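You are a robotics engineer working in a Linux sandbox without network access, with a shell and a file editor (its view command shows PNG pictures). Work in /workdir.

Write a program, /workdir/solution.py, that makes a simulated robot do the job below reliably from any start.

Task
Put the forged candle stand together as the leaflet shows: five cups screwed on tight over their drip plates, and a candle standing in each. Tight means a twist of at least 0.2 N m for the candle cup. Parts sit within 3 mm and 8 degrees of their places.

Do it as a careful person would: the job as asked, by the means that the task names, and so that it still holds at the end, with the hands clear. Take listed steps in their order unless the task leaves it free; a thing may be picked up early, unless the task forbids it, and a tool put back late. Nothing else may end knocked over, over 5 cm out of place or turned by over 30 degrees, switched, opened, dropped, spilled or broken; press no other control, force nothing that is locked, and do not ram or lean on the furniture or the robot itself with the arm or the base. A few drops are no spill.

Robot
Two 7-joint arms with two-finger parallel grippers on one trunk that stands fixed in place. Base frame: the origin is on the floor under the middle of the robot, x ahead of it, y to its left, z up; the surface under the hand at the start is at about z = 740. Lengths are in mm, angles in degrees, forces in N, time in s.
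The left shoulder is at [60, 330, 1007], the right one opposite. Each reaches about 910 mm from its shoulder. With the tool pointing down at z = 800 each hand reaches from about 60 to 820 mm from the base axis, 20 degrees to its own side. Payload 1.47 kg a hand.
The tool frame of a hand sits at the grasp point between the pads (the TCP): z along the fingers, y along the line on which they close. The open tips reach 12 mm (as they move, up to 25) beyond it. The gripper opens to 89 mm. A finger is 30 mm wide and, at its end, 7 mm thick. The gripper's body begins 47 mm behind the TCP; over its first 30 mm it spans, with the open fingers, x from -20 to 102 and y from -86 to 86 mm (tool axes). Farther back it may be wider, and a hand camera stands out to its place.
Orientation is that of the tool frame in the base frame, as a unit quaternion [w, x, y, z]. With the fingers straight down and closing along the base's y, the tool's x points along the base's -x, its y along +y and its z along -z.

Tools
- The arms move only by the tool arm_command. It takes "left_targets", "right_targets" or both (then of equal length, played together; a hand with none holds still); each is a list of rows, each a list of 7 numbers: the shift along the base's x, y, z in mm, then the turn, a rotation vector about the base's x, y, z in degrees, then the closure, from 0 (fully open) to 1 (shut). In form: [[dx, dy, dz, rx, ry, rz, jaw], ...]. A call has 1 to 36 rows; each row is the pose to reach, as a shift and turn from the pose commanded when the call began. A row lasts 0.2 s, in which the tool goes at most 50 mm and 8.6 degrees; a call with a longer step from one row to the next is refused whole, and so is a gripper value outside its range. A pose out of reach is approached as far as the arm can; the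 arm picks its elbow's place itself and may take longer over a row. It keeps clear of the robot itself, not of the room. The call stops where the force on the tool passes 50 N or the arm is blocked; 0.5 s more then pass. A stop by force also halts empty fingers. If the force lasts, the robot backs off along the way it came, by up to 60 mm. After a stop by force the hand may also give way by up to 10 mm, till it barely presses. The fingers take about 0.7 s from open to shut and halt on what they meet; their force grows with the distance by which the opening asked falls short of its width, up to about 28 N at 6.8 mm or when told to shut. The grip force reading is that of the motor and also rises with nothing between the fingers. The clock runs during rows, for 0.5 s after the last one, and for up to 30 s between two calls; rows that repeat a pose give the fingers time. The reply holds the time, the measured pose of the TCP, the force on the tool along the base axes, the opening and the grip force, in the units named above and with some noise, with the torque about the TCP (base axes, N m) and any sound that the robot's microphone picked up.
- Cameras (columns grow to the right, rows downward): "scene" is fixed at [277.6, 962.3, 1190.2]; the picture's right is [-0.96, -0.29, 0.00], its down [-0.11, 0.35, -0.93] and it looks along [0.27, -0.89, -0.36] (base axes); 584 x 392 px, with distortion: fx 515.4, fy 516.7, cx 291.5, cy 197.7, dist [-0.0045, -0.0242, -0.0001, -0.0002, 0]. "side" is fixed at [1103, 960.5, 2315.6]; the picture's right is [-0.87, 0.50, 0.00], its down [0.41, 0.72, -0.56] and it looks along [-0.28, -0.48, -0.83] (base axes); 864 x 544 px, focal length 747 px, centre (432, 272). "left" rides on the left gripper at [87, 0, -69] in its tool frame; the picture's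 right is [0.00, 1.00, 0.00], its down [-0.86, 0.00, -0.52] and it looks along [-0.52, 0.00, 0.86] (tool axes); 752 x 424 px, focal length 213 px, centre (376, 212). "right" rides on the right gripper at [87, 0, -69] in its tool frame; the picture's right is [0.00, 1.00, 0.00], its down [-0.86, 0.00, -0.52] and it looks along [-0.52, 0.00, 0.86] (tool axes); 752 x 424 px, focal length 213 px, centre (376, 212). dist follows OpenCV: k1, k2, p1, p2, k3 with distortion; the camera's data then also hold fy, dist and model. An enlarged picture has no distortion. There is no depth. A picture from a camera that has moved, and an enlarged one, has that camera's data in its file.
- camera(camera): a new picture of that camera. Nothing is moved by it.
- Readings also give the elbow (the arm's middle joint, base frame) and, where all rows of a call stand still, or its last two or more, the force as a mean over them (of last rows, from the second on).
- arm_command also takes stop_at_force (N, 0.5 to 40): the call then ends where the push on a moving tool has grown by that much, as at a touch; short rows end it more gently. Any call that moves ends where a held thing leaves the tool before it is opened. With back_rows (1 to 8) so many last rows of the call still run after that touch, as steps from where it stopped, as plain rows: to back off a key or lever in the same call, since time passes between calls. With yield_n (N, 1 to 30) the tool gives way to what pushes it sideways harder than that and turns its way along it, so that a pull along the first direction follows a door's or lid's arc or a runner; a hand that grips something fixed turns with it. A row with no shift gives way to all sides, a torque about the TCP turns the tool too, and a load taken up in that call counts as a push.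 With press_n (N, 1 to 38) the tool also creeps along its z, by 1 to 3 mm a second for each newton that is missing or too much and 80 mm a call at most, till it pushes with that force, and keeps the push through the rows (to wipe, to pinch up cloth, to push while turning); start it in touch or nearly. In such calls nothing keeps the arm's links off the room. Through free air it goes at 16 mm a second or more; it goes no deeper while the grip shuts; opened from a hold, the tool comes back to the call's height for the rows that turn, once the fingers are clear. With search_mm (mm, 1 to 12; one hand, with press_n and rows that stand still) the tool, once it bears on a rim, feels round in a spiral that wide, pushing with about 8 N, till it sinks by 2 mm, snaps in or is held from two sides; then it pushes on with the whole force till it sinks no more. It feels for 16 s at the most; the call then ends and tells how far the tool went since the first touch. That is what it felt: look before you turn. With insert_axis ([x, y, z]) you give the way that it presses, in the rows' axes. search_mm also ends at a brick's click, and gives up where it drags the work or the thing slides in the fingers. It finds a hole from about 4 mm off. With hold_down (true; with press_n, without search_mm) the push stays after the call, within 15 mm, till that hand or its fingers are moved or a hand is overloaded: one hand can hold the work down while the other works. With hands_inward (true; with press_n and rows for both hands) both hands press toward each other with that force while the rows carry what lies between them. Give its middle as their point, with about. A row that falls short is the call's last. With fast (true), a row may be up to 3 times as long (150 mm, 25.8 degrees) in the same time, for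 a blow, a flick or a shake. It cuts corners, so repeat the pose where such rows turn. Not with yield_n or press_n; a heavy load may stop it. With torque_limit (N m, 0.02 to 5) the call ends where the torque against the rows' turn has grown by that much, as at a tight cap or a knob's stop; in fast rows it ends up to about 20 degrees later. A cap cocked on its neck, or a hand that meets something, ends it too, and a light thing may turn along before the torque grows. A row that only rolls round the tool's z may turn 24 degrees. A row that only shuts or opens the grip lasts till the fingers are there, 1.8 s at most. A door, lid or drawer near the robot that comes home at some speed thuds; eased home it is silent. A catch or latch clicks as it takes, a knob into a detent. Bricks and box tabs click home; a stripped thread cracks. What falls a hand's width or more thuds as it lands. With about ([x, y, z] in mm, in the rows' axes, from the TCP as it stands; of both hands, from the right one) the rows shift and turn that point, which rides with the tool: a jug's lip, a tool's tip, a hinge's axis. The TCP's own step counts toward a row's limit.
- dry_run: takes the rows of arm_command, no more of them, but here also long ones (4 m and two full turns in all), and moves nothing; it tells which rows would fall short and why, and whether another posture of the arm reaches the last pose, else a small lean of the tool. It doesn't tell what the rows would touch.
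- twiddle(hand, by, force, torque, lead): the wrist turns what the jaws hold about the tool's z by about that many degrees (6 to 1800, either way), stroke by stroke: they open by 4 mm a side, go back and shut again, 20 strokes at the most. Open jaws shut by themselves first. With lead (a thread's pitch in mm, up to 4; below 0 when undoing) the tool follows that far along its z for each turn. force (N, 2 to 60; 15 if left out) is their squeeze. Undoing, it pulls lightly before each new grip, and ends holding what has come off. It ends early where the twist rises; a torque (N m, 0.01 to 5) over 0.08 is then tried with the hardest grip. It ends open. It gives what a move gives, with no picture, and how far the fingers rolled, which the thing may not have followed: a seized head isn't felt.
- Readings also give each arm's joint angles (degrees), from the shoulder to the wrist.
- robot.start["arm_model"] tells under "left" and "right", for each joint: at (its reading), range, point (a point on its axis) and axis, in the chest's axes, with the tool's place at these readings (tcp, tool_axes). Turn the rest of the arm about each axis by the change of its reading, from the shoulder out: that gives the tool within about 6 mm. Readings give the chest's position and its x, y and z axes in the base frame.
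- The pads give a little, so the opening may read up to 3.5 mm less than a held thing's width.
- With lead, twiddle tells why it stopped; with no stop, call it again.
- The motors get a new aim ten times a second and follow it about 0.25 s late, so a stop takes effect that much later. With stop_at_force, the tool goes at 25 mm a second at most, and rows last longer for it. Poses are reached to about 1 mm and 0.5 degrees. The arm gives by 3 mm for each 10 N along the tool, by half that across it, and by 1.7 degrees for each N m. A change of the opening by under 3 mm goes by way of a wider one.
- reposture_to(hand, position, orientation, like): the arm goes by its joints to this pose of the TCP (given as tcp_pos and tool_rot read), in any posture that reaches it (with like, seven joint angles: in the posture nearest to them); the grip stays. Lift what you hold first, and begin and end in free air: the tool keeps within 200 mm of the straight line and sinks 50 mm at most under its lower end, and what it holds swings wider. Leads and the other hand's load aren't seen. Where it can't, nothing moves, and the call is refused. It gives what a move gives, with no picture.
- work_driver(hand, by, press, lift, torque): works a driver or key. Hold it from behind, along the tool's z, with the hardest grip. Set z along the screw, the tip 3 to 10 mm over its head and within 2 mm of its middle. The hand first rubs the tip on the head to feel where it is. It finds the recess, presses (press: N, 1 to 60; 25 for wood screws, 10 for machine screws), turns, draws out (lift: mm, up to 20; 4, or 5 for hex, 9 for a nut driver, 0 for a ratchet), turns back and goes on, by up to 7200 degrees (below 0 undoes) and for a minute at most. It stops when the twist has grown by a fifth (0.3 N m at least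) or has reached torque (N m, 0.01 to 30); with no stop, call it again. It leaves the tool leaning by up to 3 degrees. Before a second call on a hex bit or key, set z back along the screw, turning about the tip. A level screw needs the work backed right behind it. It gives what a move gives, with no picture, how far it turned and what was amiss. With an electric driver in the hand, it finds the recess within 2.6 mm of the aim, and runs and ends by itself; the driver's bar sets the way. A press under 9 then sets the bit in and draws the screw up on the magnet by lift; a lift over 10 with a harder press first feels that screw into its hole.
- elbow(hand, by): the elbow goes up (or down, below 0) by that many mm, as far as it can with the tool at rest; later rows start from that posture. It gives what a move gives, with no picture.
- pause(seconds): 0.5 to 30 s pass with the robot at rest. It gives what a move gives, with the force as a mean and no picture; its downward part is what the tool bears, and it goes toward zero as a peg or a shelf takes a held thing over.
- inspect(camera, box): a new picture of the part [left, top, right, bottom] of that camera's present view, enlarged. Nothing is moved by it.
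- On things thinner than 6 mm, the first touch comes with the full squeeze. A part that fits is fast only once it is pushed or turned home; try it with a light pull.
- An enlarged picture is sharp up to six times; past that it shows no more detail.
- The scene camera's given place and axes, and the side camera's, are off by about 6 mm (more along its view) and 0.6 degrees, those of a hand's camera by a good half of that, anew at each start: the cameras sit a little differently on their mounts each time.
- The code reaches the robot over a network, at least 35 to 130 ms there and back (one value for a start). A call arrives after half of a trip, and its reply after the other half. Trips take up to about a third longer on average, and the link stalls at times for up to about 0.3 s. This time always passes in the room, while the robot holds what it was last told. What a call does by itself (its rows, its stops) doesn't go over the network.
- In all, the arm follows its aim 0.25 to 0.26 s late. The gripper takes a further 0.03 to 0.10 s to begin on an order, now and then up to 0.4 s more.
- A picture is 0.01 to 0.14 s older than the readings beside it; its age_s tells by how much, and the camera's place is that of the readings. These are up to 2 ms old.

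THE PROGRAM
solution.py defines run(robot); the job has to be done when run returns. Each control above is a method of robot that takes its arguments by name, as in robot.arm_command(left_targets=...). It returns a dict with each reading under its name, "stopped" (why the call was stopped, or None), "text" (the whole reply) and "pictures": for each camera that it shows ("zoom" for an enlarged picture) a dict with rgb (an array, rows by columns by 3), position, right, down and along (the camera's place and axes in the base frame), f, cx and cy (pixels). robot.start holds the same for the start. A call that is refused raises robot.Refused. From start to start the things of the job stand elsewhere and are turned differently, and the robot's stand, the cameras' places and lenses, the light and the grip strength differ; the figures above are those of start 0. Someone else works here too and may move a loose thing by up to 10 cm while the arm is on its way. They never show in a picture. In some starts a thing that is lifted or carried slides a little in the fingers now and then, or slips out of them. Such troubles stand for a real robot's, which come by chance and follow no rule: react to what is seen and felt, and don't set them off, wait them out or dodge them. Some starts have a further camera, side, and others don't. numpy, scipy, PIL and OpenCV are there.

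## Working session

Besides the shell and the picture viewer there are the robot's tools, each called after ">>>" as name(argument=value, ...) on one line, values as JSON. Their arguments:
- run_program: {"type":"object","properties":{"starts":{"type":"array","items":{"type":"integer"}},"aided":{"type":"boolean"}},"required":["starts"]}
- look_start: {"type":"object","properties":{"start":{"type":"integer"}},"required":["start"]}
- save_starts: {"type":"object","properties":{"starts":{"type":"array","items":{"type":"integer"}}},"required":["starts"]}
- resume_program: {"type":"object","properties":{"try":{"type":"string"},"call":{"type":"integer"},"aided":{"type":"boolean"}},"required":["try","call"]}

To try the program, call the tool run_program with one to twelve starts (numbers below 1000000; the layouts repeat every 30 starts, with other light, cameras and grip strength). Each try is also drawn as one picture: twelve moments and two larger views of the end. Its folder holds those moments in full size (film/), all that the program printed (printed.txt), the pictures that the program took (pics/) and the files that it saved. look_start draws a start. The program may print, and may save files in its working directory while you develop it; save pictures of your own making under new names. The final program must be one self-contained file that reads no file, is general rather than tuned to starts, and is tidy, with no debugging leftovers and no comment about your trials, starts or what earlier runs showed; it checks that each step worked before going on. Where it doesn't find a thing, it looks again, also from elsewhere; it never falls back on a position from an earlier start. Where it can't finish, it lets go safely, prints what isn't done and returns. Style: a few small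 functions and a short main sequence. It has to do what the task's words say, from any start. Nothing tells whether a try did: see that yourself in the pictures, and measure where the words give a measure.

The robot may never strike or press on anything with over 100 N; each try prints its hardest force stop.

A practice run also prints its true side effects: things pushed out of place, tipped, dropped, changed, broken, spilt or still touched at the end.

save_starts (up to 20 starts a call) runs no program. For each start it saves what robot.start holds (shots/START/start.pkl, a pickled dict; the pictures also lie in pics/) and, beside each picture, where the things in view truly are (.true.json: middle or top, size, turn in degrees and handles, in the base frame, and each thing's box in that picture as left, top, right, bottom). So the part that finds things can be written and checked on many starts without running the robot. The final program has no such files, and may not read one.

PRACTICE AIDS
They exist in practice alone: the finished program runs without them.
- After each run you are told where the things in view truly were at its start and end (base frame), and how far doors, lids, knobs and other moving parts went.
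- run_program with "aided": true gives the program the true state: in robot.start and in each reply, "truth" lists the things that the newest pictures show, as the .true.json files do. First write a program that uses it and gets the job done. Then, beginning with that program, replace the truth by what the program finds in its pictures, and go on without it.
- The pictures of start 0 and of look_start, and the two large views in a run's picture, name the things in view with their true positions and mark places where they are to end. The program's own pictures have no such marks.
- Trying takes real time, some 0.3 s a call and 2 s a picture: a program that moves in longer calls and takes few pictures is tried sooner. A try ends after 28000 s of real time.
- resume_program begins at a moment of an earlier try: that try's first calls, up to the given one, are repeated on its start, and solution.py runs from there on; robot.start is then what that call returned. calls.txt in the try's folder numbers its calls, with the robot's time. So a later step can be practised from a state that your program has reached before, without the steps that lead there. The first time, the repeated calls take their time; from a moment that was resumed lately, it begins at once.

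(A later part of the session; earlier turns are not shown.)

```bash
cd /workdir; cat src/d_hand.py src/e_scene.py
```

```text
# ---------------------------------------------------------------- the hands

UPPER_ARM, FOREARM, WRIST, FLANGE, REACH = 297.7, 351.2, 76, 246.8, 640
MARGINS = np.array([2, 3, 6, 2, 3, 6, 3, 8, 10, 8, 8])


class Hand:
    """An arm with its gripper and camera. It may hold a thing, whose pose in tool axes is then hold."""

    def __init__(self, robot, side):
        self.robot, self.side, self.sign = robot, side, 1 if side == "left" else -1
        self.shoulder = np.array([60., 330 * self.sign, 1007])
        self.rest = aim((300, 580 * self.sign, 1060), 50 * self.sign)
        self.lens = robot.start["pictures"][side]
        self.mount, self.bias, self.lag = np.zeros((3, 6))
        self.held, self.hold, self.jaw, self.wound = None, None, 0., False
        self.goal, self.mishaps = self.rest, []
        self.read(robot.start)

    def read(self, reply):
        self.reading = shift(*reply[f"{self.side}_tcp_pos"])
        self.reading[:3, :3] = Rotation.from_quat(np.roll(reply[f"{self.side}_tool_rot"], -1)).as_matrix()
        self.pose = nudged(self.reading, self.bias, self.reading[:3, 3])
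        self.width, self.force = reply[f"{self.side}_grip_width"], np.array(reply[f"{self.side}_contact_force"])
        joints = reply[f"{self.side}_joint angles"]
        self.roll = self.sign * joints[6]
        self.wound |= joints[5] < 0 or max(abs(joints[0]), abs(joints[2])) > 120      # out of the working posture
        if self.held:
            self.held.pose = self.pose @ self.hold
        return reply

    def call(self, tool, **arguments):
        try:
            reply = self.read(getattr(self.robot, tool)(**arguments))
        except self.robot.Refused as refusal:
            raise Trouble(f"the {self.side} hand refused: {refusal}")
        if self.held and (self.width < self.held.kind.width / 2 or "left the tool" in str(reply["stopped"])):
            name, self.held = self.held.name, None
            raise Trouble(f"the {name} left the fingers")
        if "leant on" in reply["text"]:
            raise Trouble(f"the {self.side} arm has met something")
        return reply

    def send(self, steps, **options):
        rows = [[*map(float, step), self.jaw] for step in steps]
        return self.call("arm_command", **{f"{self.side}_targets": rows}, **options)["stopped"]

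    def grip(self, width):
        self.jaw = float(1 - width / 89)
        self.send([np.zeros(6)])

    def look(self, points=None):
        """A picture, enlarged round the points if there are any. It also tells where the tool truly is."""
        if points is None:
            picture = self.robot.camera(camera=self.side)["pictures"][self.side]
        else:
            rays = apply(np.linalg.inv(self.pose @ CAMERA), points)
            uv = rays[:, :2] / rays[:, 2:].clip(20) * self.lens["f"] + (self.lens["cx"], self.lens["cy"])
            size = np.array(self.lens["rgb"].shape[1::-1])
            half = np.clip(max((np.ptp(uv, axis=0) + 30) / size), 1 / 5, 1) * size / 2
            middle = np.clip((uv.min(0) + uv.max(0)) / 2, half, size - half)
            box = np.r_[middle - half, middle + half].astype(int).tolist()
            picture = self.robot.inspect(camera=self.side, box=box)["pictures"]["zoom"]
        view = View(picture, self.mount, self.width)
        self.bias, self.pose = step_between(self.reading, view.tool), view.tool
        return view

    def wrist(self, pose, elbow):
        """Where the wrist is for this pose of the tool: beside the flange, toward the elbow."""
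        flange = backed(pose, FLANGE)[:3, 3]
        return flange + WRIST * unit(np.cross(np.cross(pose[:3, 2], elbow - flange), pose[:3, 2]))

    def span(self, pose):
        """The way from the shoulder to the wrist."""
        return self.wrist(pose, self.shoulder) - self.shoulder

    def elbows(self, pose):
        """Places that the arm may choose for its elbow: raised, or swung out the more, the more the tool leans."""
        way, span = unit(self.span(pose)), np.linalg.norm(self.span(pose))
        along = (span ** 2 + UPPER_ARM ** 2 - FOREARM ** 2) / 2 / span
        swing = np.radians(30 + .9 * (180 - lean(pose))) * np.array([[-1], [0], [1]])
        out = np.cos(swing) * unit(UP - way * way[2]) + np.sin(swing) * unit(np.cross(UP, way))
        return self.shoulder + along * way + np.sqrt(max(UPPER_ARM ** 2 - along ** 2, 0)) * out

    def twist(self, pose):
        """How far the camera is turned from facing away from the shoulder, and the bearing of that way."""
        bearing = heading(backed(pose, FLANGE)[:3, 3] - self.shoulder)
        return wrap(heading(pose[:3, 1]) + 90 - bearing), bearing

    def reaches(self, pose):
        span, (x, y) = self.span(pose), backed(pose, FLANGE)[:2, 3]
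        return (180 < np.linalg.norm(span) < REACH and np.linalg.norm(span[:2]) > 130
                and abs(self.twist(pose)[0]) < 135 and x > np.clip(330 - self.sign * y, 120, 230))

    def drawn_in(self, pose):
        """The pose moved toward the shoulder as far as the arm needs."""
        for _ in range(6):
            back = -self.span(pose)
            if back @ back <= REACH ** 2:
                break
            pose = shift(*(back - REACH * unit(back))[:2]) @ pose
        return pose

    def room(self, pose, width, points):
        """The space, beyond a margin, between the arm at this pose and the points or the table."""
        boxes, local = gripper(width), apply(np.linalg.inv(pose), points)
        local = local[np.all(abs(local - (25, 0, -130)) < (125, 125, 195), 1)]
        outside = np.maximum(boxes[:, :1] - local, local - boxes[:, 1:]).clip(0)
        gaps = np.linalg.norm(outside, axis=2).min(1, initial=40)
        floor = (boxes * pose[2, :3]).min(1).sum(1) + pose[2, 3] - TABLE + 30 * (MARGINS < 4)
        room = (np.minimum(gaps, floor) - MARGINS).min()
        flange, elbows = backed(pose, FLANGE)[:3, 3], self.elbows(pose)
        wrists = self.wrist(pose, elbows)
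        room = min(room, flange[2] - WRIST * np.hypot(*pose[:2, 2]) - 60 - TABLE)      # the wrist may hang below
        points = points[points[:, 2] > min(flange[2], *wrists[:, 2], *elbows[:, 2]) - 90]
        for a, b in (*zip(wrists, elbows), *product(wrists, [flange])) if len(points) else ():
            part = np.clip((points - a) @ (b - a) / ((b - a) @ (b - a)), 0, 1)
            room = min(room, np.linalg.norm(points - a - part[:, None] * (b - a), axis=1).min() - 60)
        return room

    def trace(self, corners, pace):
        """Evenly spaced poses through the corners, turning the way that keeps the wrist within its range."""
        poses = []
        for a, b in zip(corners, corners[1:]):
            swing = sum(self.twist(b)) - sum(self.twist(a))
            rest = step_between(a, spin(z=-swing) @ b)[3:]
            way = b[:3, 3] - a[:3, 3]
            count = int(max(np.linalg.norm(way) / pace, np.hypot(swing, np.linalg.norm(rest)) / 7.5)) + 1
            for part in np.arange(1, count + 1) / count:
                pose = spin(z=part * swing) @ spin(*part * rest) @ a
                pose[:3, 3] = a[:3, 3] + part * way
                poses.append(self.drawn_in(pose))
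        return poses

    def move(self, *corners, pace=35, touch=None):
        """Goes through the corners. With touch it ends at that force, and tells whether it did."""
        poses = self.trace([self.pose, *corners], pace)
        for index in range(0, len(poses), 22):
            start, some = nudged(self.pose, -self.lag, self.pose[:3, 3]), poses[index:index + 22]
            options = {"stop_at_force": touch} if touch else {}
            stopped = self.send([step_between(start, pose) for pose in some], **options)
            miss = step_between(some[-1], self.pose)
            self.lag = .7 * miss * (not stopped and abs(miss).max() < 3)
            self.wound |= not stopped and abs(miss).max() > 12
            if stopped and touch and "as much as was asked" in stopped:
                return True
            if stopped and abs(miss).max() > 4:
                raise Trouble(stopped)
        return False

    def ease(self, height, pace):
        """Goes straight up or down to the height, giving way to the sides; tells whether it got there."""
        for _ in range(4):
            way = np.clip(height - self.pose[2, 3], -36 * pace, 36 * pace)
            count = int(np.ceil(abs(way) / pace - .01))
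            if abs(way) < 2.5 or self.send(np.outer(np.arange(1, count + 1) / count, (0, 0, way, 0, 0, 0)),
                                           yield_n=1 + (pace > 1), stop_at_force=12):
                break
        return abs(height - self.pose[2, 3]) < 4

    def route(self, goal, points):
        """The corners of a low way to the goal that is clear of the points, and the room on it."""
        tree, ways = cKDTree(points), []
        load = apply(self.hold, thinned(self.held.outline, 10)) if self.held else NOTHING
        lowest = min(self.pose[2, 3], goal[2, 3])
        for out, height in product((0, 90), np.arange(lowest, 1200, 30)):   # from under something, it backs out first
            start, end = backed(self.pose, out), backed(goal, out)
            corners = [self.drawn_in(shift(z=max(height - pose[2, 3], 0)) @ pose) for pose in (start, end)]
            corners = [start, *corners, end, goal] if out else [*corners, goal]
            poses = self.trace([self.pose, *corners], 25)
            rooms = np.array([min(self.room(pose, self.width, points), 30,
                                  tree.query(apply(pose, load), distance_upper_bound=35)[0].min(initial=35) - 5,
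                                  apply(pose, load)[:, 2].min(initial=2000) - TABLE) for pose in poses])
            ends = cKDTree([self.pose[:3, 3], goal[:3, 3]]).query([pose[:3, 3] for pose in poses])[0]
            ways.append((np.min(rooms - np.minimum(ends / 3, 22)) - out / 30, corners))
            if ways[-1][0] > 0:
                break
        return max(ways, key=first)

    def travel(self, goal, points, gently=False):
        self.goal = goal
        room, corners = self.route(goal, points)
        if room < -18:
            raise Trouble(f"no clear way for the {self.side} hand")
        if self.move(*corners, touch=6 * gently):
            raise Trouble(f"the {self.side} hand met something on its way")
        if abs(step_between(self.drawn_in(goal), self.pose)).max() > 12:
            raise Trouble(f"the {self.side} hand falls short")

    def roll_back(self):
        """Rolls the upright tool until the last joint is in mid range."""
        self.send([(0, 0, 0, 0, 0, -self.roll * part) for part in np.arange(1, 10) / 9])

    def rests(self):
        return np.linalg.norm(self.pose[:3, 3] - self.rest[:3, 3]) < 20

    def unwind(self, pose):
        """Takes up the working posture, elbow raised and wrist in mid range, at the pose."""
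        twist, bearing = self.twist(pose)
        self.call("reposture_to", hand=self.side, position=pose[:3, 3].tolist(),
                  orientation=np.roll(Rotation.from_matrix(pose[:3, :3]).as_quat(), 1).tolist(),
                  like=[-self.sign * float(bearing), 0, 0, 115, 0, 60, self.sign * float(twist)])
        self.lag, self.wound = np.zeros(6), False


# ---------------------------------------------------------------- the scene

LOOKOUTS = [(360, 480, 120, 10), (720, 480, 60, 10), (540, 600, -60, 40), (720, 300, -60, 25),
            (720, 180, 0, 25), (480, 240, 0, 25), (360, 120, 30, 25), (320, 200, -80, 25)]


class Scene:
    """The hands, and what they have seen on the table."""

    def __init__(self, robot):
        self.hands = [Hand(robot, side) for side in ("left", "right")]
        self.stand, self.loose, self.fixed, self.spots = None, [], NOTHING, NOTHING
        self.reserved, self.pending, self.upset = NOTHING, None, False

    def points(self, *without):
        things = [thing for thing in (self.stand, *self.loose) if thing and thing not in without]
        return np.vstack([self.fixed, *(thing.points() for thing in things)])

    def retire(self, hand):
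        """Takes the hand to rest and its arm into the working posture."""
        try:
            if self.stand and not hand.rests():
                hand.travel(hand.rest, self.points(hand.held))
        except Trouble:                     # go by the joints, high over everything
            hand.move(hand.drawn_in(shift(z=max(1150 - hand.pose[2, 3], 0)) @ hand.pose))
            hand.unwind(shift(z=90) @ hand.rest)
        hand.unwind(hand.rest)

    def travel(self, hand, goal):
        """Takes the hand to the goal, after the other one has gone out of its way."""
        for other in self.hands:
            if not other.held and (other.wound or other is not hand and not other.rests()):
                self.retire(other)
        near_post = self.stand and not self.stand.parts and np.linalg.norm((goal - self.stand.pose)[:2, 3]) < 220
        hand.travel(goal, self.points(hand.held), bool(near_post and goal[2, 3] < TABLE + 235))

    def look_round(self, hand, offset):
        height = max(1020, self.stand.points()[:, 2].max() + 65 if self.stand else 0)
        views = []
        for x, y, yaw, tilt in LOOKOUTS:
            self.travel(hand, hand.drawn_in(aim((x - offset, y * hand.sign, height), (yaw - offset) * hand.sign, tilt)))
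            if hand.width > 12:
                hand.grip(9)
            views.append(hand.look())
        if not hand.mount.any():
            hand.mount = calibrate(views)
        return views

    def map_table(self, views):
        """Notes the fixtures and the table's top. Returns the votes over it."""
        votes = vote(views)
        self.fixed, top = fixtures(views, votes), table_top(votes)
        self.spots = np.argwhere(ndimage.binary_erosion(top, iterations=20)[::8, ::8]) * 8 * CELL[:2] + CORNER[:2]
        for share in votes.values():
            share[top == 0] = 0
        return votes

    def find_stand(self, views, votes):
        stand, fits = self.stand or Thing("foot", shift(z=TABLE)), []
        for _, pose in guesses("foot", shift(z=TABLE), votes, 3):
            pose, near = pose @ spin(z=heading(stand.pose[:, 0])), nearest_views(views, pose[:3, 3] + 100 * UP)
            fits.append(fit_turned(stand.edges, pose, near, 9, (4, 2, 0)) if stand.places("long arm")
                        else fit(stand.edges, pose, near, (9, 9, 0, 0, 0, 0), blurs=(4, 2, 0)))
        pose, score = max(fits, key=itemgetter(1), default=(None, 0))
        LOG.append(f"stand {score:.2f}")
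        if score > .3:
            self.stand, stand.pose = stand, pose
            erase(votes, stand.points()[stand.points()[:, 2] < TABLE + 30], ("iron", "dark", "white"))
        return score > .3


# ---------------------------------------------------------------- picking up and putting down

TILTS = (0, 15, 25, 35, 45, 55, 65, -15, -25, -35)
Plan = namedtuple("Plan", "hand hold goal")


def pinch(point, yaw, tilt, width, depth):
    """The tool pose that has the point well between the pads, and the fingertips depth under it."""
< truncated lines 287-471 >
...s):
    """The best way to set the thing on a free spot, with one of the holds (effort, hand, hold), or None."""
    points, spots = scene.points(thing), free_spots(scene, thing)[:100:7]
    taken = cKDTree(np.r_[points, scene.reserved][:, :2])
    ways = [(cost + abs(tilt) / 3 + unrest(thing.name, aim(UP, 0, tilt) @ hold), hand, hold, tilt)
            for cost, hand, hold in options for tilt in TILTS]
    for _, hand, hold, tilt in sorted((way for way in ways if way[0] < np.inf), key=first):
        rated = [(np.inf, None)]
        for yaw in range(0, 360, 30):
            pose = aim(UP, yaw, tilt) @ hold
            body = apply(pose, thinned(thing.outline, 8))
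            for index, spot in enumerate(spots):
                offset = np.r_[spot - body.mean(0)[:2], TABLE - apply(pose, thing.outline)[:, 2].min()]
                goal, space = shift(*offset) @ pose, taken.query((body + offset)[:, :2])[0].min()
                if space > 25 and index < min(rated, key=first)[0]:
                    cost = effort(hand, goal @ np.linalg.inv(hold), thing.kind.width + 16, around(points, goal), 30)
                    rated.append((index + max(60 - space, 0) + cost, goal))
        cost, goal = min(rated, key=first)
        if cost < np.inf:
            return Plan(hand, hold, goal)
    return None


def put_down(scene, hand, goal):
    """Sets the held thing on the table."""
    def tool(height):
        return shift(z=height) @ goal @ np.linalg.inv(hand.hold)
    thing = hand.held
    scene.travel(hand, tool(35))
    check_hold(hand, hand.look(thing.points()))
    hand.move(tool(35), tool(22))
    hand.move(tool(-8), touch=3)
    let_go(hand)
    turn = 90 * round(lean(goal) / 90) % (180 if thing.name in REVERSIBLE else 360)
    yaw = heading(goal[:, 2]) + 90 if turn == 90 else heading(goal[:, 0])
    middle = apply(goal, (0, 0, thing.kind.height / 2))
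    scene.loose.append(Thing(thing.name, shift(*middle[:2]) @ spin(z=yaw) @ turned_over(thing.name, turn), turn > 0))


def set_aside(scene, hand):
    """Finds a place for the held thing and sets it down there."""
    check_hold(hand, hand.look(hand.held.points()))
    plan = plan_landing(scene, hand.held, [(0, hand, hand.hold)])
    if not plan:
        raise Trouble(f"no place to set the {hand.held.name} down")
    put_down(scene, hand, plan.goal)


def holds(scene, thing, points):
    """The ways to take the thing from among the points, if need be off its middle."""
    aside = max(11, thing.kind.height / 3)
    options = [(abs(tilt) / 3, grasps(thing, tilt)) for tilt in TILTS]
    options.append((20, [tool @ shift(x) for tool in grasps(thing, 0) for x in (aside, -aside)]))
    return [(fee + cost, hand, hold) for fee, tools in options
            for cost, hand, hold in ranked(scene, thing, tools, points)]


def park(scene, thing):
    """Moves the thing to a free spot, and stands it up as far as one move can; tells whether a hand could."""
    if upturned(thing):
        return turn_over(scene, thing)
    plan = plan_landing(scene, thing, holds(scene, thing, scene.points(thing)))
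    if plan:
        pick_up(scene, thing, plan)
        put_down(scene, plan.hand, plan.goal)
    return plan is not None


def across(giver, hold):
    """The other hand's pose, in the giver's tool axes, for taking the plate that it holds from the open side."""
    plate = KINDS["plate"]
    point = apply(hold, (0, 0, plate.grip + fingertip(plate.width) - plate.depth))
    return shift(*point) @ spin(y=heading(hold[2::-2, 2])) @ spin(x=180) @ spin(z=90 * giver.sign)


def turn_over(scene, plate):
    """Turns an upturned plate by passing it from hand to hand; tells whether a hand could take it."""
    points = scene.points(plate)
    options = [option for tilt in (15, -15, 25) for option in ranked(scene, plate, grasps(plate, tilt), points)]
    if not options:                         # only a corner of the fingertips gets low enough
        return False
    _, giver, hold = min(options, key=first)
    taker = next(hand for hand in scene.hands if hand is not giver)
    meetings = [aim(spot, -90 * giver.sign, 90) @ spin(z=-45 * giver.sign)
                for spot in np.mgrid[450:651:50, 0:1, 920:1101:60].reshape(3, -1).T]
    pick_up(scene, plate, Plan(giver, hold, None))
    scene.travel(giver, min(meetings, key=lambda tool: tool[2, 3] / 10 + effort(giver, tool, 70, points, 0)
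                            + effort(taker, tool @ across(giver, hold), 70, points, 0)))
    if check_hold(giver, giver.look(plate.points())) > 15:
        raise Trouble("the plate has moved in the fingers")
    tool = giver.pose @ across(giver, giver.hold)
    scene.travel(taker, backed(tool))
    taker.grip(plate.kind.width + 18)
    close_on(taker, plate, np.linalg.inv(tool) @ plate.pose, tool)
    let_go(giver, 80)
    set_aside(scene, taker)
    return True


def free_hands(scene):
    """Sets down what a hand still holds, and takes both hands to rest."""
    for hand in scene.hands:
        rise = 40
        if hand.held and np.linalg.norm((hand.held.pose - scene.stand.pose)[:2, 3]) < 20:
            rise = max(rise, TABLE + 225 - hand.held.points()[:, 2].min())
        if not hand.rests():
            rise = rise if scene.stand else max(1040 - hand.pose[2, 3], 0)
            hand.move(hand.drawn_in(shift(z=rise) @ hand.pose if hand.held else backed(hand.pose, rise)), pace=15)
    for hand in scene.hands:
        if hand.held:
            if hand.wound:
                scene.retire(hand)
            set_aside(scene, hand)
    for hand in scene.hands:
        scene.retire(hand)


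# ---------------------------------------------------------------- sliding

LEVEL = np.array([1, 1, 0, 0, 0, 1])
# What it costs to have such a thing in the way of a slide. Those under 1000 can be set aside.
FEES = {"fixture": 3000, "foot": 3000, "plate": 1500, "candle": 1500, "long arm": 300, "short arm": 300}


def glide(start, end, pace):
    step = step_between(start, end)
    count = int(max(np.linalg.norm(step[:3]), 2.5 * abs(step[5])) / pace) + 1
    return [nudged(start, step * part, start[:3, 3]) for part in np.arange(1, count + 1) / count]


def plan_slide(scene, thing, options, ends, claim):
    """The cheapest slide to one of the ends (cost, pose): its plan, the area it needs and the things in that area.

    The claim, in the thing's own axes, is an area round its end in which nothing else should stand.
    """
    others = [other for other in (scene.stand, *scene.loose) if other is not thing]
    plots = [thinned(points * (1, 1, 0), 5) for points in (scene.fixed, *(other.points() for other in others))]
    owner = np.repeat(np.arange(len(plots)), [len(plot) for plot in plots])
    fees = np.array([FEES["fixture"], *(FEES.get(other.name, 100) for other in others)])
    outline, plots, rated = thinned(thing.outline * (1, 1, 0), 12), np.vstack(plots), []
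    for cost, end in ends:
        swept = np.vstack([apply(pose, outline) for pose in glide(thing.pose, end, 20)]) * (1, 1, 0)
        area = np.r_[swept, apply(end, claim) * (1, 1, 0)]
        close = cKDTree(area).query(plots, distance_upper_bound=14)[0] < 14
        close[owner == 0] = cKDTree(swept).query(plots[owner == 0], distance_upper_bound=10)[0] < 10
        hit = np.unique(owner[close])
        rated.append((cost + fees[hit].sum(), end, area, [others[index - 1] for index in hit if fees[index] < 1000]))
    grips = sorted(((tilt + cost, hand, hold) for tilt, tools in options
                    for cost, hand, hold in ranked(scene, thing, tools, scene.points(thing))), key=first)
    for _, end, area, blockers in sorted(rated, key=first)[:60]:
        points, way = scene.points(thing, *blockers), glide(thing.pose, end, 60)[::-1]
        for _, hand, hold in grips:
            if all(effort(hand, pose @ np.linalg.inv(hold), 30, points, 0) < np.inf for pose in way):
                return Plan(hand, hold, end), area, blockers
    return None, None, None


def slide(scene, thing, options, ends, claim):
    """Clears the way, then draws the thing over the table; tells whether a hand could."""
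    plan, area, blockers = plan_slide(scene, thing, options, ends, claim)
    if not plan:
        return False
    hand, reserved = plan.hand, scene.reserved
    scene.reserved = np.r_[reserved, area]
    while blockers:
        moved = next((blocker for blocker in blockers if park(scene, blocker)), None)
        if not moved:
            raise Trouble(f"the {blockers[0].name} is in the way of the {thing.name}")
        blockers.remove(moved)
    scene.reserved = reserved
    take(scene, hand, thing, plan.hold)
    start = thing.pose
    try:
        hand.move(*(pose @ np.linalg.inv(hand.hold) for pose in glide(start, plan.goal, 10)))
    finally:
        thing.pose = nudged(start, step_between(start, thing.pose) * LEVEL, start[:3, 3])
        let_go(hand)
    sight(scene, hand, thing, (12, 12, 0, 0, 0, 12 * (thing.name in SEATS)))
    return True


def awkwardness(scene, spot):
    """How much harder than need be it is for both hands to work on a stand at this spot."""
    far = max(np.linalg.norm(spot - hand.shoulder[:2]) for hand in scene.hands)
    return max(far - 520, 0) + abs(spot[0] - 450) / 4 if far < 560 and spot[0] > 375 else np.inf


def bring_foot_in(scene):
    """Slides the foot to where both hands can work straight down on all five seats."""
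    foot = scene.stand
    spots = np.mgrid[-170:171:10, -170:171:10, 0:1].reshape(3, -1).T
    under_arms = (abs(spots[:, :2]).min(1) < 55) & (np.hypot(spots[:, 0] / 170, spots[:, 1] / 140) < 1)
    claim = spots[(np.linalg.norm(spots, axis=1) < 100) | under_arms]
    ends = [(awkwardness(scene, spot) + abs(turn), shift(*spot, TABLE) @ spin(z=heading(foot.pose[:, 0]) + turn))
            for spot in np.mgrid[380:520:20, -140:141:20].reshape(2, -1).T for turn in (0, 30, -30, 60, -60)
            if awkwardness(scene, spot) < np.inf]
    options = [(-tilt / 2, [backed(aim(apply(foot.pose, (0, 0, foot.kind.height - 50 / np.cos(np.radians(tilt)))),
                                       heading(foot.pose[:, 0]) + yaw, tilt), 10) for yaw in range(0, 360, 90)])
               for tilt in (55, 45)]        # held any higher, it would tip
    if not slide(scene, foot, options, ends, claim):
        raise Trouble("no hand can slide the foot within reach")
    look_down_post(scene)
    scene.reserved = apply(foot.pose, claim)


def bring_arm_in(scene, arm):
    """Slides an arm by one of its seats until a hand can take it by the hub."""
    span, rise = SEATS[arm.name]
    options = [(tilt, [pinch(apply(arm.pose, (x, 0, rise - 2)), yaw, tilt, 24, 10) for yaw in range(0, 360, 15)])
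               for x in (span, -span) for tilt in TILTS[:6]]
    ends = []
    for x, y, turn in np.mgrid[-210:1:30, -120:121:30, -60:61:20].reshape(3, -1).T:
        moved = Thing(arm.name, nudged(arm.pose, np.array([x, y, 0, 0, 0, turn]), arm.pose[:3, 3]), arm.fallen)
        if any(hand.reaches(shift(15, 0, 40) @ tool) for hand in scene.hands
               for tilt in (0, 25, 35) for tool in grasps(moved, tilt)):
            ends.append((np.hypot(x, y) / 2 + abs(turn), moved.pose))
    return slide(scene, arm, options, ends, np.mgrid[-20:21:10, -50:51:10, 0:1].reshape(3, -1).T)


# ---------------------------------------------------------------- making room

def free_ways(scene, stuck, thing):
    """The ways along which the thing, which is the stuck one or the stand, is free to slide.

    With each come the room that the stuck thing then has, itself as it then lies, and the points round it.
    """
    body, others, rest = thinned(thing.points(), 6), cKDTree(scene.points(thing)), scene.points(stuck, scene.stand)
    for yaw, length in product(range(0, 360, 15), (40, 80)):
        way = apply(spin(z=yaw), (length, 0, 0))
        contacts = [np.sum(others.query(body + part * way, distance_upper_bound=7)[0] < 7)
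                    for part in np.linspace(0, 1, 6)]
        end = body.mean(0)[:2] + way[:2]
        on_top = np.linalg.norm(scene.spots - end, axis=1).min() < 20 and end[0] < 800
        if max(contacts) <= 1.2 * contacts[0] and (on_top if thing is stuck else awkwardness(scene, end) < 50):
            moved = Thing(stuck.name, shift(*way * (thing is stuck)) @ stuck.pose, True)
            points = np.r_[rest, scene.stand.points() + way * (thing is not stuck)]
            yield cKDTree(points[:, :2]).query(moved.points()[:, :2])[0].clip(0, 90).mean(), way, moved, points


def plan_shove(scene, thing, way):
    """The hand that can best push the thing along the way with its shut fingers, and their first and last pose."""
    body, along = thing.points(), unit(way)
    near, middle = around(scene.points(thing), shift(*body.mean(0))), body.mean(0)
    for height in TABLE + np.array([3, 11, 19]):
        met = body[(abs(body[:, 2] - height - 5) < 4) & (abs(np.cross(body - middle, along)[:, 2]) < 15)]
        rear, rated = np.r_[middle[:2], height] + along * ((met - middle) @ along).min(initial=0), [(np.inf,)]
        for yaw, tilt, hand in product(range(0, 360, 30), (0, 25, 45, -25), scene.hands) if len(met) else ():
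            start, end = (pinch(point, yaw, tilt, 0, 0) for point in (rear - 18 * along, rear + way - 8 * along))
            cost = abs(tilt) / 3 + effort(hand, start, 0, np.r_[near, body], 30)
            for part in (.25, .5, .75, 1) if cost < np.inf else ():
                cost += effort(hand, shift(*part * (end - start)[:3, 3]) @ start, 0, near, 30) / 4
            rated.append((cost, hand, start, end))
        if min(rated, key=first)[0] < np.inf:
            return min(rated, key=first)[1:]
    return None


def shove(scene, stuck):
    """Pushes the stuck thing, or else the stand, so that a hand can take the thing, or at least it has more room."""
    ways = [(thing, *entry) for thing in (stuck, scene.stand)
            for entry in sorted(free_ways(scene, stuck, thing), key=first, reverse=True)]
    for enough, (thing, _, way, moved, points) in product((True, False), ways):
        plan = (not enough or holds(scene, moved, points)) and plan_shove(scene, thing, way)
        if plan:
            hand, start, end = plan
            LOG.append(f"shove {thing.name} by {way} from {start[:3, 3]} tilt {180 - lean(start):.0f}")
            scene.travel(hand, backed(start))
            hand.grip(0)
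            if not hand.move(start, touch=5):
                hand.move(end, touch=8 if thing is stuck else 35)
            hand.move(backed(hand.pose), pace=20)
            return


def make_room(scene, stuck):
    """Moves a neighbour that keeps the hands from the thing; tells whether there was one."""
    others = [other for other in scene.loose if 0 < np.linalg.norm((other.pose - stuck.pose)[:3, 3]) < 160]
    return not holds(scene, stuck, scene.points(stuck)) and any(
        holds(scene, stuck, scene.points(stuck, other)) and park(scene, other) for other in others)
```

```bash
cd /workdir; cat src/f_job.py; cat src/a_shapes.py
```

```text
# ---------------------------------------------------------------- the job

TORQUES = .4, .4, .4, .3, .3                # N m, call by call, less if the fingers slide; tight is 0.2 or more
ON_SEAT = {"plate": 0, "cup": 1.5, "candle": 14}


def seats(stand):
    """The five seats in the stand's axes, the highest first."""
    found = [shift(z=190)]
    for name, (span, rise) in reversed(SEATS.items()):
        arm = (stand.places(name) or [spin(z=90 * (name == "short arm"))])[0]
        found += [shift(*apply(arm, (x, 0, 0))[:2], STACK[name] + rise) for x in (span, -span)]
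    return found


def to_do(stand):
    """The parts that the stand still lacks, with their places, in the leaflet's order."""
    steps = [(name, shift(z=height) @ spin(z=90 * (name == "short arm"))) for name, height in STACK.items()]
    steps += [(name, shift(z=height) @ seat) for name, height in ON_SEAT.items()
              for seat in seats(stand)[::-1 if name == "candle" else 1]]
    return [step for step in steps if not stand.has(*step)]


def entry_height(name):
    """How far over its place a part first meets the post, stud or cup that guides it."""
    return KINDS["foot"].height - STACK[name] if name in STACK else {"plate": 10, "cup": 8.5, "candle": 21.5}[name]


def level(hand, height):
    """The z of the TCP at which the held part has its lower end so high over the table."""
    half = hand.held.kind.height / 2
    return hand.pose[2, 3] + TABLE + height + half - apply(hand.held.pose, half * UP)[2]


def draw_off(hand):
    """Draws the held part up off the post, and lets go if it sticks."""
    if not (hand.ease(level(hand, 190), .7) and hand.ease(level(hand, 220), 3)):
        let_go(hand)
        raise Trouble("a part sticks on the post")


def thread(scene, hand):
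    """Eases the held part down the post, as far as the hand can follow it; tells whether it got there."""
    top = apply(np.linalg.inv(hand.pose), scene.stand.pose[:3, 3] + scene.stand.kind.height * UP)
    end = max(hand.pose[2, 3] + (top[2] + 42) / hand.pose[2, 2], level(hand, STACK[hand.held.name] - 1))
    for _ in range(3):                      # slowly over the taper, so that the post has time to centre the part
        start = hand.pose; LOG.append(None)
        done = hand.ease(min(level(hand, 165), hand.pose[2, 3]), .7) and hand.ease(end, 3)
        LOG.append(f"thread {hand.held.name}: {done} base {hand.pose[2, 3] - level(hand, 0):.1f} end {end - level(hand, 0):.1f} aside {step_between(start, hand.pose)[:3] * (1, 1, 0) @ start[:3, :3]} F {hand.force}")
        if done:
            return True
        hand.ease(hand.pose[2, 3] + 6, .7)
    return False


def unstick(scene, name, place):
    """Looks for such a part high on the post, where it may have cocked; rights it and takes it off."""
    part = Thing(name, scene.stand.pose @ shift(z=170 - STACK[name]) @ place, True)
    upright, view = part.pose, watch(scene, part.points().mean(0), 40, 170).look(part.points())
    part.pose, score = fit(part.edges, upright, [view], (5, 5, 22, 20, 20, 30 * (name in SEATS)), blurs=(5, 3, 1, 0))
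    if score < .45:
        raise Trouble(f"no {name} in sight")
    righted = Thing(name, shift(z=(part.pose - upright)[2, 3]) @ upright)
    tools = [tool for tilt in (0, 25) for tool in grasps(righted, tilt)         # a round one: pads across its tilt
             if name in SEATS or abs(tool[:2, 1] @ unit(part.pose[:2, 2])) > .95]
    _, hand, hold = min(ranked(scene, righted, tools, scene.fixed), key=first)
    scene.loose.append(part)
    take(scene, hand, part, hold)
    scene.loose.remove(part)
    hand.move(shift(z=(part.pose - upright)[2, 3]) @ upright @ np.linalg.inv(hand.hold), touch=20)
    draw_off(hand)
    return hand, place


def fetch(scene, name, place):
    """Picks up such a part in a way that suits its place; first brings it within reach if need be."""
    goal = scene.stand.pose @ place
    lowest = shift(z=max(entry_height(name) - KINDS[name].grip - 52, 0)) @ goal
    for _ in range(5):
        things = sorted((thing for thing in scene.loose if thing.name == name),
                        key=lambda thing: np.linalg.norm(thing.pose[:2, 3] - goal[:2, 3]))
        if not things and name in STACK:
            return unstick(scene, name, place)
        if not things:
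            raise Trouble(f"no {name} in sight")
        for thing in things:
            rise = goal[2, 3] + entry_height(name) + 25 - lowest[2, 3]
            plan = lean(thing.pose) < 20 and plan_carry(scene, thing, lowest, rise, (0,) if name == "cup" else TILTS)
            if plan:
                pick_up(scene, thing, plan)
                return plan.hand, place @ np.linalg.inv(lowest) @ plan.goal
        if any(park(scene, thing) for thing in things) or any(make_room(scene, thing) for thing in things):
            continue
        if name not in SEATS or not bring_arm_in(scene, things[0]):
            shove(scene, things[0])
            break
    raise Trouble(f"no hand can take the {name}")


def line_up(scene, hand, place):
    """Holds the part over its place and looks at both. Returns the place as seen."""
    thing, stand = hand.held, scene.stand
    entry, seen = entry_height(thing.name), stand.pose
    depth = {"plate": 15, "cup": 4.5, "candle": 3}.get(thing.name, 40)
    offset = stand.edges[:, :3] - apply(place, (0, 0, thing.kind.height * (place[2, 2] < 0))) - entry * UP
    guide = stand.edges[(np.linalg.norm(offset[:, :2], axis=1) < 28) & (offset[:, 2] > -depth)]
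    for _ in range(3):
        goal = seen @ place
        hover = backed(shift(z=entry) @ goal @ np.linalg.inv(hand.hold), max(28, .8 * thing.kind.width))
        if np.linalg.norm(hover[:3, 3] - hand.pose[:3, 3]) > 70:
            scene.travel(hand, hover)
        else:
            hand.move(hover)
        held = thing.points()
        view = hand.look(np.r_[held[np.linalg.norm(held - hand.pose[:3, 3], axis=1) < 75], apply(seen, guide[:, :3])])
        change = check_hold(hand, view)
        if change > 15:
            raise Trouble(f"the {thing.name} has moved in the fingers")
        seen, score = fit(stand.edges if thing.name in STACK else guide, seen, [view], (10, 10, 0, 0, 0, 0),
                          thing.points(), blurs=(3, 1, .4, 0), trust=.05)
        if thing.name == "cup":             # the plate may lie a little off the stud's middle
            seen, _ = fit(stud(shift(z=-ON_SEAT["cup"]) @ place), seen, [view], (1.8, 1.8, 0, 0, 0, 0),
                          blurs=(.4, 0), trust=.05)
        if score < .35:
            raise Trouble("the stand is not where it was")
        if max(change, np.linalg.norm((seen @ place - goal)[:3, 3])) < 4:
            break
    return seen @ place


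def lower(scene, hand, place):
    """Lowers the held part over its guide."""
    name = hand.held.name
    entry = entry_height(name)
    for offset in (0, 0, 0, .7, -.7, 0, 1.2, -1.2, 0):      # the camera is least sure along its own direction
        tool = line_up(scene, hand, place) @ np.linalg.inv(hand.hold) @ shift(offset)
        for height in (entry + 12, entry + 3):
            hand.move(shift(z=height) @ tool)
        if name in STACK:
            if thread(scene, hand):
                return
            draw_off(hand)
            continue
        hand.move(shift(z=-2) @ tool, touch=5)
        LOG.append(f"lower {name}: entry {entry} end -2.0 left {hand.pose[2, 3] - tool[2, 3]:.1f} miss {step_between(tool, hand.pose)} F {hand.force}")
        if hand.pose[2, 3] - tool[2, 3] < {"plate": 2, "cup": 5.5, "candle": 8}[name]:
            return
        hand.move(shift(z=entry + 20) @ tool, pace=15)
    raise Trouble(f"the {name} does not go on")


def screw(hand):
    """Turns the cup between the fingers until it is tight, and lets go."""
    cup, hand.held = hand.held, None
    if lean(hand.pose) < 178.5:
        hand.grip(cup.kind.width + 12)
        hand.move(aim((*cup.pose[:2, 3], hand.pose[2, 3]), heading(hand.pose[:, 1]) + 90))
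    for torque in TORQUES:
        text = hand.call("twiddle", hand=hand.side, by=1440, lead=1, torque=torque)["text"]
        LOG.append("twiddle " + text.split("]]")[-1].replace("\n", " | ") + f" z {hand.pose[2, 3]:.1f}")
        hand.jaw = float(1 - hand.width / 89)
        if "torque asked for" in text or "no room" in text:
            break
    let_go(hand, 40)
    hand.roll_back()
    if "torque asked for" not in text:
        raise Trouble("the cup does not get tight")


def confirm(scene, name, place):
    """Looks, from a second side if need be, whether such a part sits on the place, and records that."""
    stand, edges = scene.stand, Thing(name, place).exposed()
    others = [part for part in stand.parts if part[1] is not place]
    stand.load(others)
    goal, blockers = stand.pose @ place, stand.points()
    stand.load([*others, (name, place)])
    points, tilt = apply(goal, edges[:, :3]), 10 * (name == "plate") + 4 * (name in SEATS or name == "candle")
    spread = 5, 5, 12, tilt, tilt, 6 * (name in SEATS)
    for away in (0, 100):
        hand = watch(scene, points.mean(0), 40, 170, away)
        if hand.width < 30:
            hand.grip(50)
        pose, score = fit(edges, goal, [hand.look(points)], spread, blockers, blurs=(3, 1, 0), trust=.05)
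        off = step_between(goal, pose)
        LOG.append(f"confirm {name}: score {score:.2f} off {off}")
        if score > .45 and off[2] < (6 if name in ("cup", "candle") else 3) and lean(pose) < 6:
            stand.load([*others, (name, place @ spin(z=off[5]) if name in SEATS else place)])
            return True
    stand.load(others)
    return False


def mount(scene, name, place):
    """Puts one part on its place and checks that it sits there."""
    hand, held_place = fetch(scene, name, place)
    scene.pending = name, place
    lower(scene, hand, held_place)
    if name == "cup":
        screw(hand)
    else:
        let_go(hand, 40)
    if not confirm(scene, name, place):
        raise Trouble(f"the {name} does not sit on its place")
    scene.pending = None


def review(scene):
    """Checks the stand: the part last handled may have gone on after all, and a plate or candle may have come off."""
    stand = scene.stand
    if scene.pending and confirm(scene, *scene.pending) and scene.pending[0] == "cup":
        cup = Thing("cup", stand.pose @ scene.pending[1])
        _, hand, hold = min(ranked(scene, cup, grasps(cup, 0), scene.fixed), key=first)
        take(scene, hand, cup, hold)
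        screw(hand)
    scene.pending = None
    for name, place in stand.parts:
        if name == "candle" or name == "plate" and not stand.has("cup", place):
            confirm(scene, name, place)


def survey(scene):
    """Finds the stand and all that is not yet on it; looks again from elsewhere if something is missing."""
    views, seen = [], False
    for offset in (0, 40):
        views += [view for hand in scene.hands for view in scene.look_round(hand, offset)]
        votes = scene.map_table(views)
        seen = scene.find_stand(views, votes)
        if seen:
            if not scene.stand.places("long arm"):
                look_down_post(scene)
            review(scene)
            wanted = Counter(name for name, _ in to_do(scene.stand))
            scene.loose = search(views, votes, wanted, [scene.stand], scene.upset or offset > 0)
            if len(scene.loose) == sum(wanted.values()):
                break
    if not seen:
        raise Trouble("the foot is not in sight")


def assemble(scene):
    """Puts on all that the stand lacks, then checks it."""
    if not scene.stand.parts:
        bring_foot_in(scene)
    while to_do(scene.stand):
        mount(scene, *to_do(scene.stand)[0])
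    review(scene)
    if to_do(scene.stand):
        raise Trouble("a candle has come off")


def withdraw(scene):
    """Ends with both hands empty and clear. What has no better place is set on whatever is under it."""
    for _ in range(3):
        try:
            return free_hands(scene)
        except Exception as trouble:
            print("Trouble:", trouble)
        for hand in scene.hands:
            with suppress(Trouble):
                if hand.held:
                    hand.move(shift(z=TABLE - 8 - hand.held.points()[:, 2].min()) @ hand.pose, touch=3)
                    let_go(hand)


def run(robot):
    scene, most, setbacks = Scene(robot), 0, 0
    while setbacks < 10:
        try:
            free_hands(scene)
            survey(scene)
            assemble(scene)
            break
        except Exception as trouble:        # whatever went wrong, go on from a fresh look at the table
            print("Trouble:", trouble)
            LOG.append(f"TROUBLE {trouble}" if isinstance(trouble, Trouble) else "CRASH " + _tb.format_exc()[-400:].replace("\n", " | "))
            scene.upset = True
            for hand in scene.hands:
                hand.mishaps += [hand.pose, hand.goal]
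            done = len(scene.stand.parts) if scene.stand else 0
            most, setbacks = max(most, done), 0 if done > most else setbacks + 1
    withdraw(scene)
    lacking = [name for name, _ in to_do(scene.stand)] if scene.stand else ["everything"]
    print("Not done: " + ", ".join(lacking) if lacking else "The candle stand is together.")
"""Puts the forged candle stand together: foot, stack, drip plates, cups and candles.

Lengths are in mm and angles in degrees. A pose is a 4 x 4 matrix in the base frame.
"""
from collections import Counter, namedtuple
from contextlib import suppress
from functools import lru_cache
from itertools import product
from operator import itemgetter

import cv2
import numpy as np
from scipy import ndimage
from scipy.spatial import cKDTree
from scipy.spatial.transform import Rotation

TABLE = 740.
UP = np.array([0., 0., 1.])
NOTHING = np.zeros((0, 3))
first = itemgetter(0)


class Trouble(Exception):
    """A step did not work."""


# ---------------------------------------------------------------- poses

def shift(x=0., y=0., z=0.):
    pose = np.eye(4)
    pose[:3, 3] = x, y, z
    return pose


def spin(x=0., y=0., z=0.):
    pose = np.eye(4)
    pose[:3, :3] = cv2.Rodrigues(np.radians([x, y, z]))[0]
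    return pose


def apply(pose, points):
    return np.asarray(points) @ pose[:3, :3].T + pose[:3, 3]


def nudged(pose, step, pivot):
    """The pose shifted by step[:3] and turned by step[3:] about the pivot."""
    return shift(*(pivot + step[:3])) @ spin(*step[3:]) @ shift(*-pivot) @ pose


def step_between(a, b):
    turn = Rotation.from_matrix(b[:3, :3] @ a[:3, :3].T).as_rotvec(degrees=True)
    return np.r_[b[:3, 3] - a[:3, 3], turn]


def unit(v):
    return v / (np.linalg.norm(v, axis=-1, keepdims=True) + 1e-9)


def heading(v):
    return np.degrees(np.arctan2(v[1], v[0]))


def wrap(angle, period=360):
    return (angle + period / 2) % period - period / 2


def aim(point, yaw, tilt=0):
    """A tool pose: fingers down and camera toward the yaw, then the fingers tilted that way."""
    return shift(*point) @ spin(z=yaw) @ spin(y=-tilt) @ spin(x=180)


def backed(tool, distance=60):
    return tool @ shift(z=-distance)


def lean(pose):
    return np.degrees(np.arccos(np.clip(pose[2, 2], -1, 1)))


# ---------------------------------------------------------------- the parts

def mesh(grid, spacing=2):
    """Samples on the edges of a tube of rings: point, tangent, both face normals, kind of edge.

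    The kind is 1 for a sharp edge, 0 for one that shows only as an outline, -1 for a hollow one.
    """
    after = np.roll(grid, -1, 1)
    normal = unit(np.cross(after[:-1] - grid[1:], after[1:] - grid[:-1]))
    padded = np.concatenate([0 * normal[:1], normal, 0 * normal[:1]])
    a, b, one, other = (np.vstack([t.reshape(-1, 3) for t in pair]) for pair in (
        (grid, grid[:-1]), (after, grid[1:]), (padded[:-1], normal), (padded[1:], np.roll(normal, 1, 1))))
    kind = np.where(np.sum(np.cross(one, other) * (b - a), 1) > 1e-6, -1, np.sum(one * other, 1) < .85)
    count = (np.linalg.norm(b - a, axis=1) / spacing + 1).astype(int)
    part = np.concatenate([(np.arange(n) + .5) / n for n in count])[:, None]
    a, b, one, other, kind = (np.repeat(t, count, 0) for t in (a, b, one, other, kind))
    return np.c_[a + part * (b - a), unit(b - a), one, other, kind]


def lathe(*profile, at=np.eye(4), sides=48):
    """A round body from (radius, height) pairs."""
    angle = np.linspace(0, 2 * np.pi, sides, endpoint=False)
    return mesh(np.array([apply(at, np.c_[r * np.cos(angle), r * np.sin(angle), z + 0 * angle]) for r, z in profile]))


def block(*profile, spacing=2):
    """A square-edged body from (half length, half width, height) triples."""
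    return mesh(np.array([[(x, y, z), (-x, y, z), (-x, -y, z), (x, -y, z)] for x, y, z in profile], float), spacing)


def stud(at):
    return lathe((3, 0), (3, 8.7), (2.1, 10), at=at)


def scrolled_arm(span, rise, scroll, radius, hole):
    """A hub, and on each side a bent bar with a scroll and a seat."""
    mouth = np.add(hole, 1.2)
    parts = [block((*hole, 0), (15, 15, 0), (15, 15, 16), (11, 11, 16), (*mouth, 16), (*hole, 14.8))]
    bend, section = rise - 11, [(y, 2.5) for y in np.linspace(8.5, -8.5, 5)] + [(-8.5, -2.5), (8.5, -2.5)]
    arc = [(15, 2.5, 0)] + [(span - bend + bend * np.sin(a), 2.5 + bend - bend * np.cos(a), a)
                            for a in np.linspace(0, np.pi / 2, 7)]
    for side in (spin(), spin(z=180)):
        parts += [mesh(np.array([apply(side, [(x - t * np.sin(a), y, z + t * np.cos(a))
                                              for y, t in section]) for x, z, a in arc])),
                  lathe((radius - 2.5, -5.5), (radius, -5.5), (radius, 5.5), (radius - 2.5, 5.5),
                        at=side @ shift(*scroll) @ spin(x=90)),
                  lathe((11.5, -4), (11.5, 0), (3, 0), at=side @ shift(span, 0, rise)),
                  stud(side @ shift(span, 0, rise))]
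    return np.vstack(parts)


# A part is gripped at grip over its base, where it has that width; the fingertips may go depth lower.
Kind = namedtuple("Kind", "edges colour height width grip depth")
KINDS = {
    "foot": Kind(np.vstack([lathe((80, 0), (80, 9.2), (17, 19)), lathe((17, 19), (17, 24), (8, 24)),
                            block((6, 4, 24), (6, 4, 178), (3, 3, 188)), stud(shift(z=191))]),
                 "iron", 201, 10, 155, 16),
    "sleeve": Kind(lathe((7.5, 0), (14.9, 0), (15.9, 1), (15.9, 6), (14.5, 6.1), (14.5, 55.9), (15.9, 56), (15.9, 61),
                         (14.9, 62), (7.5, 62)), "iron", 62, 32, 58, 14),
    "long arm": Kind(scrolled_arm(125, 46, (82, 0, 23), 14.75, (6.5, 4.5)), "iron", 16, 30, 13, 10.5),
    "collar": Kind(lathe((8.7, 0), (12.5, 0), (15.7, 3.5), (17.6, 8.5), (18, 13), (17.6, 17.5), (15.7, 22.5),
                         (12.5, 26), (8.7, 26), (7.7, 25)), "brass", 26, 36, 13, 10),
    "short arm": Kind(scrolled_arm(88, 40, (51, 0, 19), 12, (4.5, 6.5)), "iron", 16, 30, 13, 10.5),
    "spindle": Kind(lathe((8.7, 0), (13.7, 0), (13.7, 5), (11, 6), (9.8, 17), (12, 23), (9.8, 29), (11, 40), (13.7, 41),
                          (13.7, 46), (8.7, 46), (7.7, 45)), "steel", 46, 27, 43, 13),
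    "plate": Kind(lathe((3.4, 0), (10, 0), (19, 2.6), (26.5, 6.6), (26.5, 8), (19, 4.1), (10, 1.5), (3.4, 1.5)),
                  "copper", 8, 53, 7.3, 11),
    "cup": Kind(lathe((3, 0), (11, 0), (11, 6), (13.6, 12), (13.6, 31), (15, 33), (15, 34), (12.25, 34), (11.05, 32.8)),
                "iron", 34, 29, 29, 15),
    "candle": Kind(lathe((9.8, 0), (10.6, 1.5), (10.6, 80), (8.2, 86), (.8, 93), (.8, 100), sides=24),
                   "wax", 92, 21, 60, 18),
}
PEG_PLACES = [shift(x, y, 8) for x, y in ((-90, -40), (0, -40), (90, -40), (-45, 40), (45, 40))]
PEGS = np.vstack([lathe((11.5, 0), (11.5, 8), (2.8, 8), (2.8, 16), (1.5, 18), at=at, sides=24) for at in PEG_PLACES])
BOARD = np.vstack([block((115, 65, 0), (115, 65, 8), (1, 1, 8)), PEGS,      # with the rims of the plates on it
                   *(lathe((26.5, 14.6), (26.5, 16), (19, 12), at=at) for at in PEG_PLACES)])
RACK = block((140, 25, 0), (140, 25, 24), (1, 1, 24))
POST_TOP = block((6, 4, 178), (3, 3, 188), spacing=.3)
STACK = {"sleeve": 24, "long arm": 86, "collar": 102, "short arm": 128, "spindle": 144}
SEATS = {"long arm": (125, 46), "short arm": (88, 40)}
REVERSIBLE = ("sleeve", "collar", "spindle")


class Thing:
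    """A part, or the stand with all that is on it."""

    def __init__(self, name, pose, fallen=False):
        self.name, self.pose, self.kind, self.fallen = name, pose, KINDS[name], fallen
        self.load([])

    def load(self, parts):
        """Records the parts on it, as their names and places in its own axes."""
        self.parts, self.edges, self.outline = parts, self.kind.edges, OUTLINES[self.name]
        for name, place in parts:
            edges = KINDS[name].edges.copy()
            edges[:, :12] = (edges[:, :12].reshape(-1, 3) @ place[:3, :3].T).reshape(-1, 12)
            edges[:, :3] += place[:3, 3]
            self.edges, self.outline = np.r_[self.edges, edges], np.r_[self.outline, apply(place, OUTLINES[name])]

    def points(self):
        return apply(self.pose, self.outline)

    def exposed(self):
        """Its edges, less those of a standing candle that a rack or a cup may hide."""
        return self.edges[self.edges[:, 2] > 20] if self.name == "candle" and lean(self.pose) < 30 else self.edges

    def places(self, name):
        return [place for other, place in self.parts if other == name]

    def has(self, name, place):
        return any(np.linalg.norm((other - place)[:2, 3]) < 30 for other in self.places(name))


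def thinned(points, spacing):
    return points[np.unique(np.round(points / spacing), axis=0, return_index=True)[1]]


OUTLINES = {name: thinned(kind.edges[:, :3], 4.5) for name, kind in KINDS.items()}


def fingertip(width):
    """How far the fingers reach beyond the TCP at this opening."""
    return np.sqrt(55 ** 2 - (35.5 - .491 * (89 - width)) ** 2) - 30


@lru_cache(None)
def gripper(width):
    """Boxes (low corner, high corner) round the fingers, their links, the body and the camera, in tool axes."""
    half, tip = width / 2, fingertip(width)
    finger = np.array([[(-15.5, half, tip - 14), (15.5, half + 9, tip)],
                       [(-15.5, half, -35), (15.5, half + 18, tip - 14)],
                       [(-18, half, -80), (18, 52 + .38 * width, -35)]])
    body = [[(-20, -52, -80), (33, 52, -47)], [(-57, -52, -140), (38, 52, -80)], [(-48, -48, -290), (48, 48, -140)]]
    camera = [[(70, -15, -100), (110, 15, -62)], [(36, -15, -125), (95, 15, -90)]]
    return np.r_[finger, np.sort(finger * (1, -1, 1), 1), body, camera]
```

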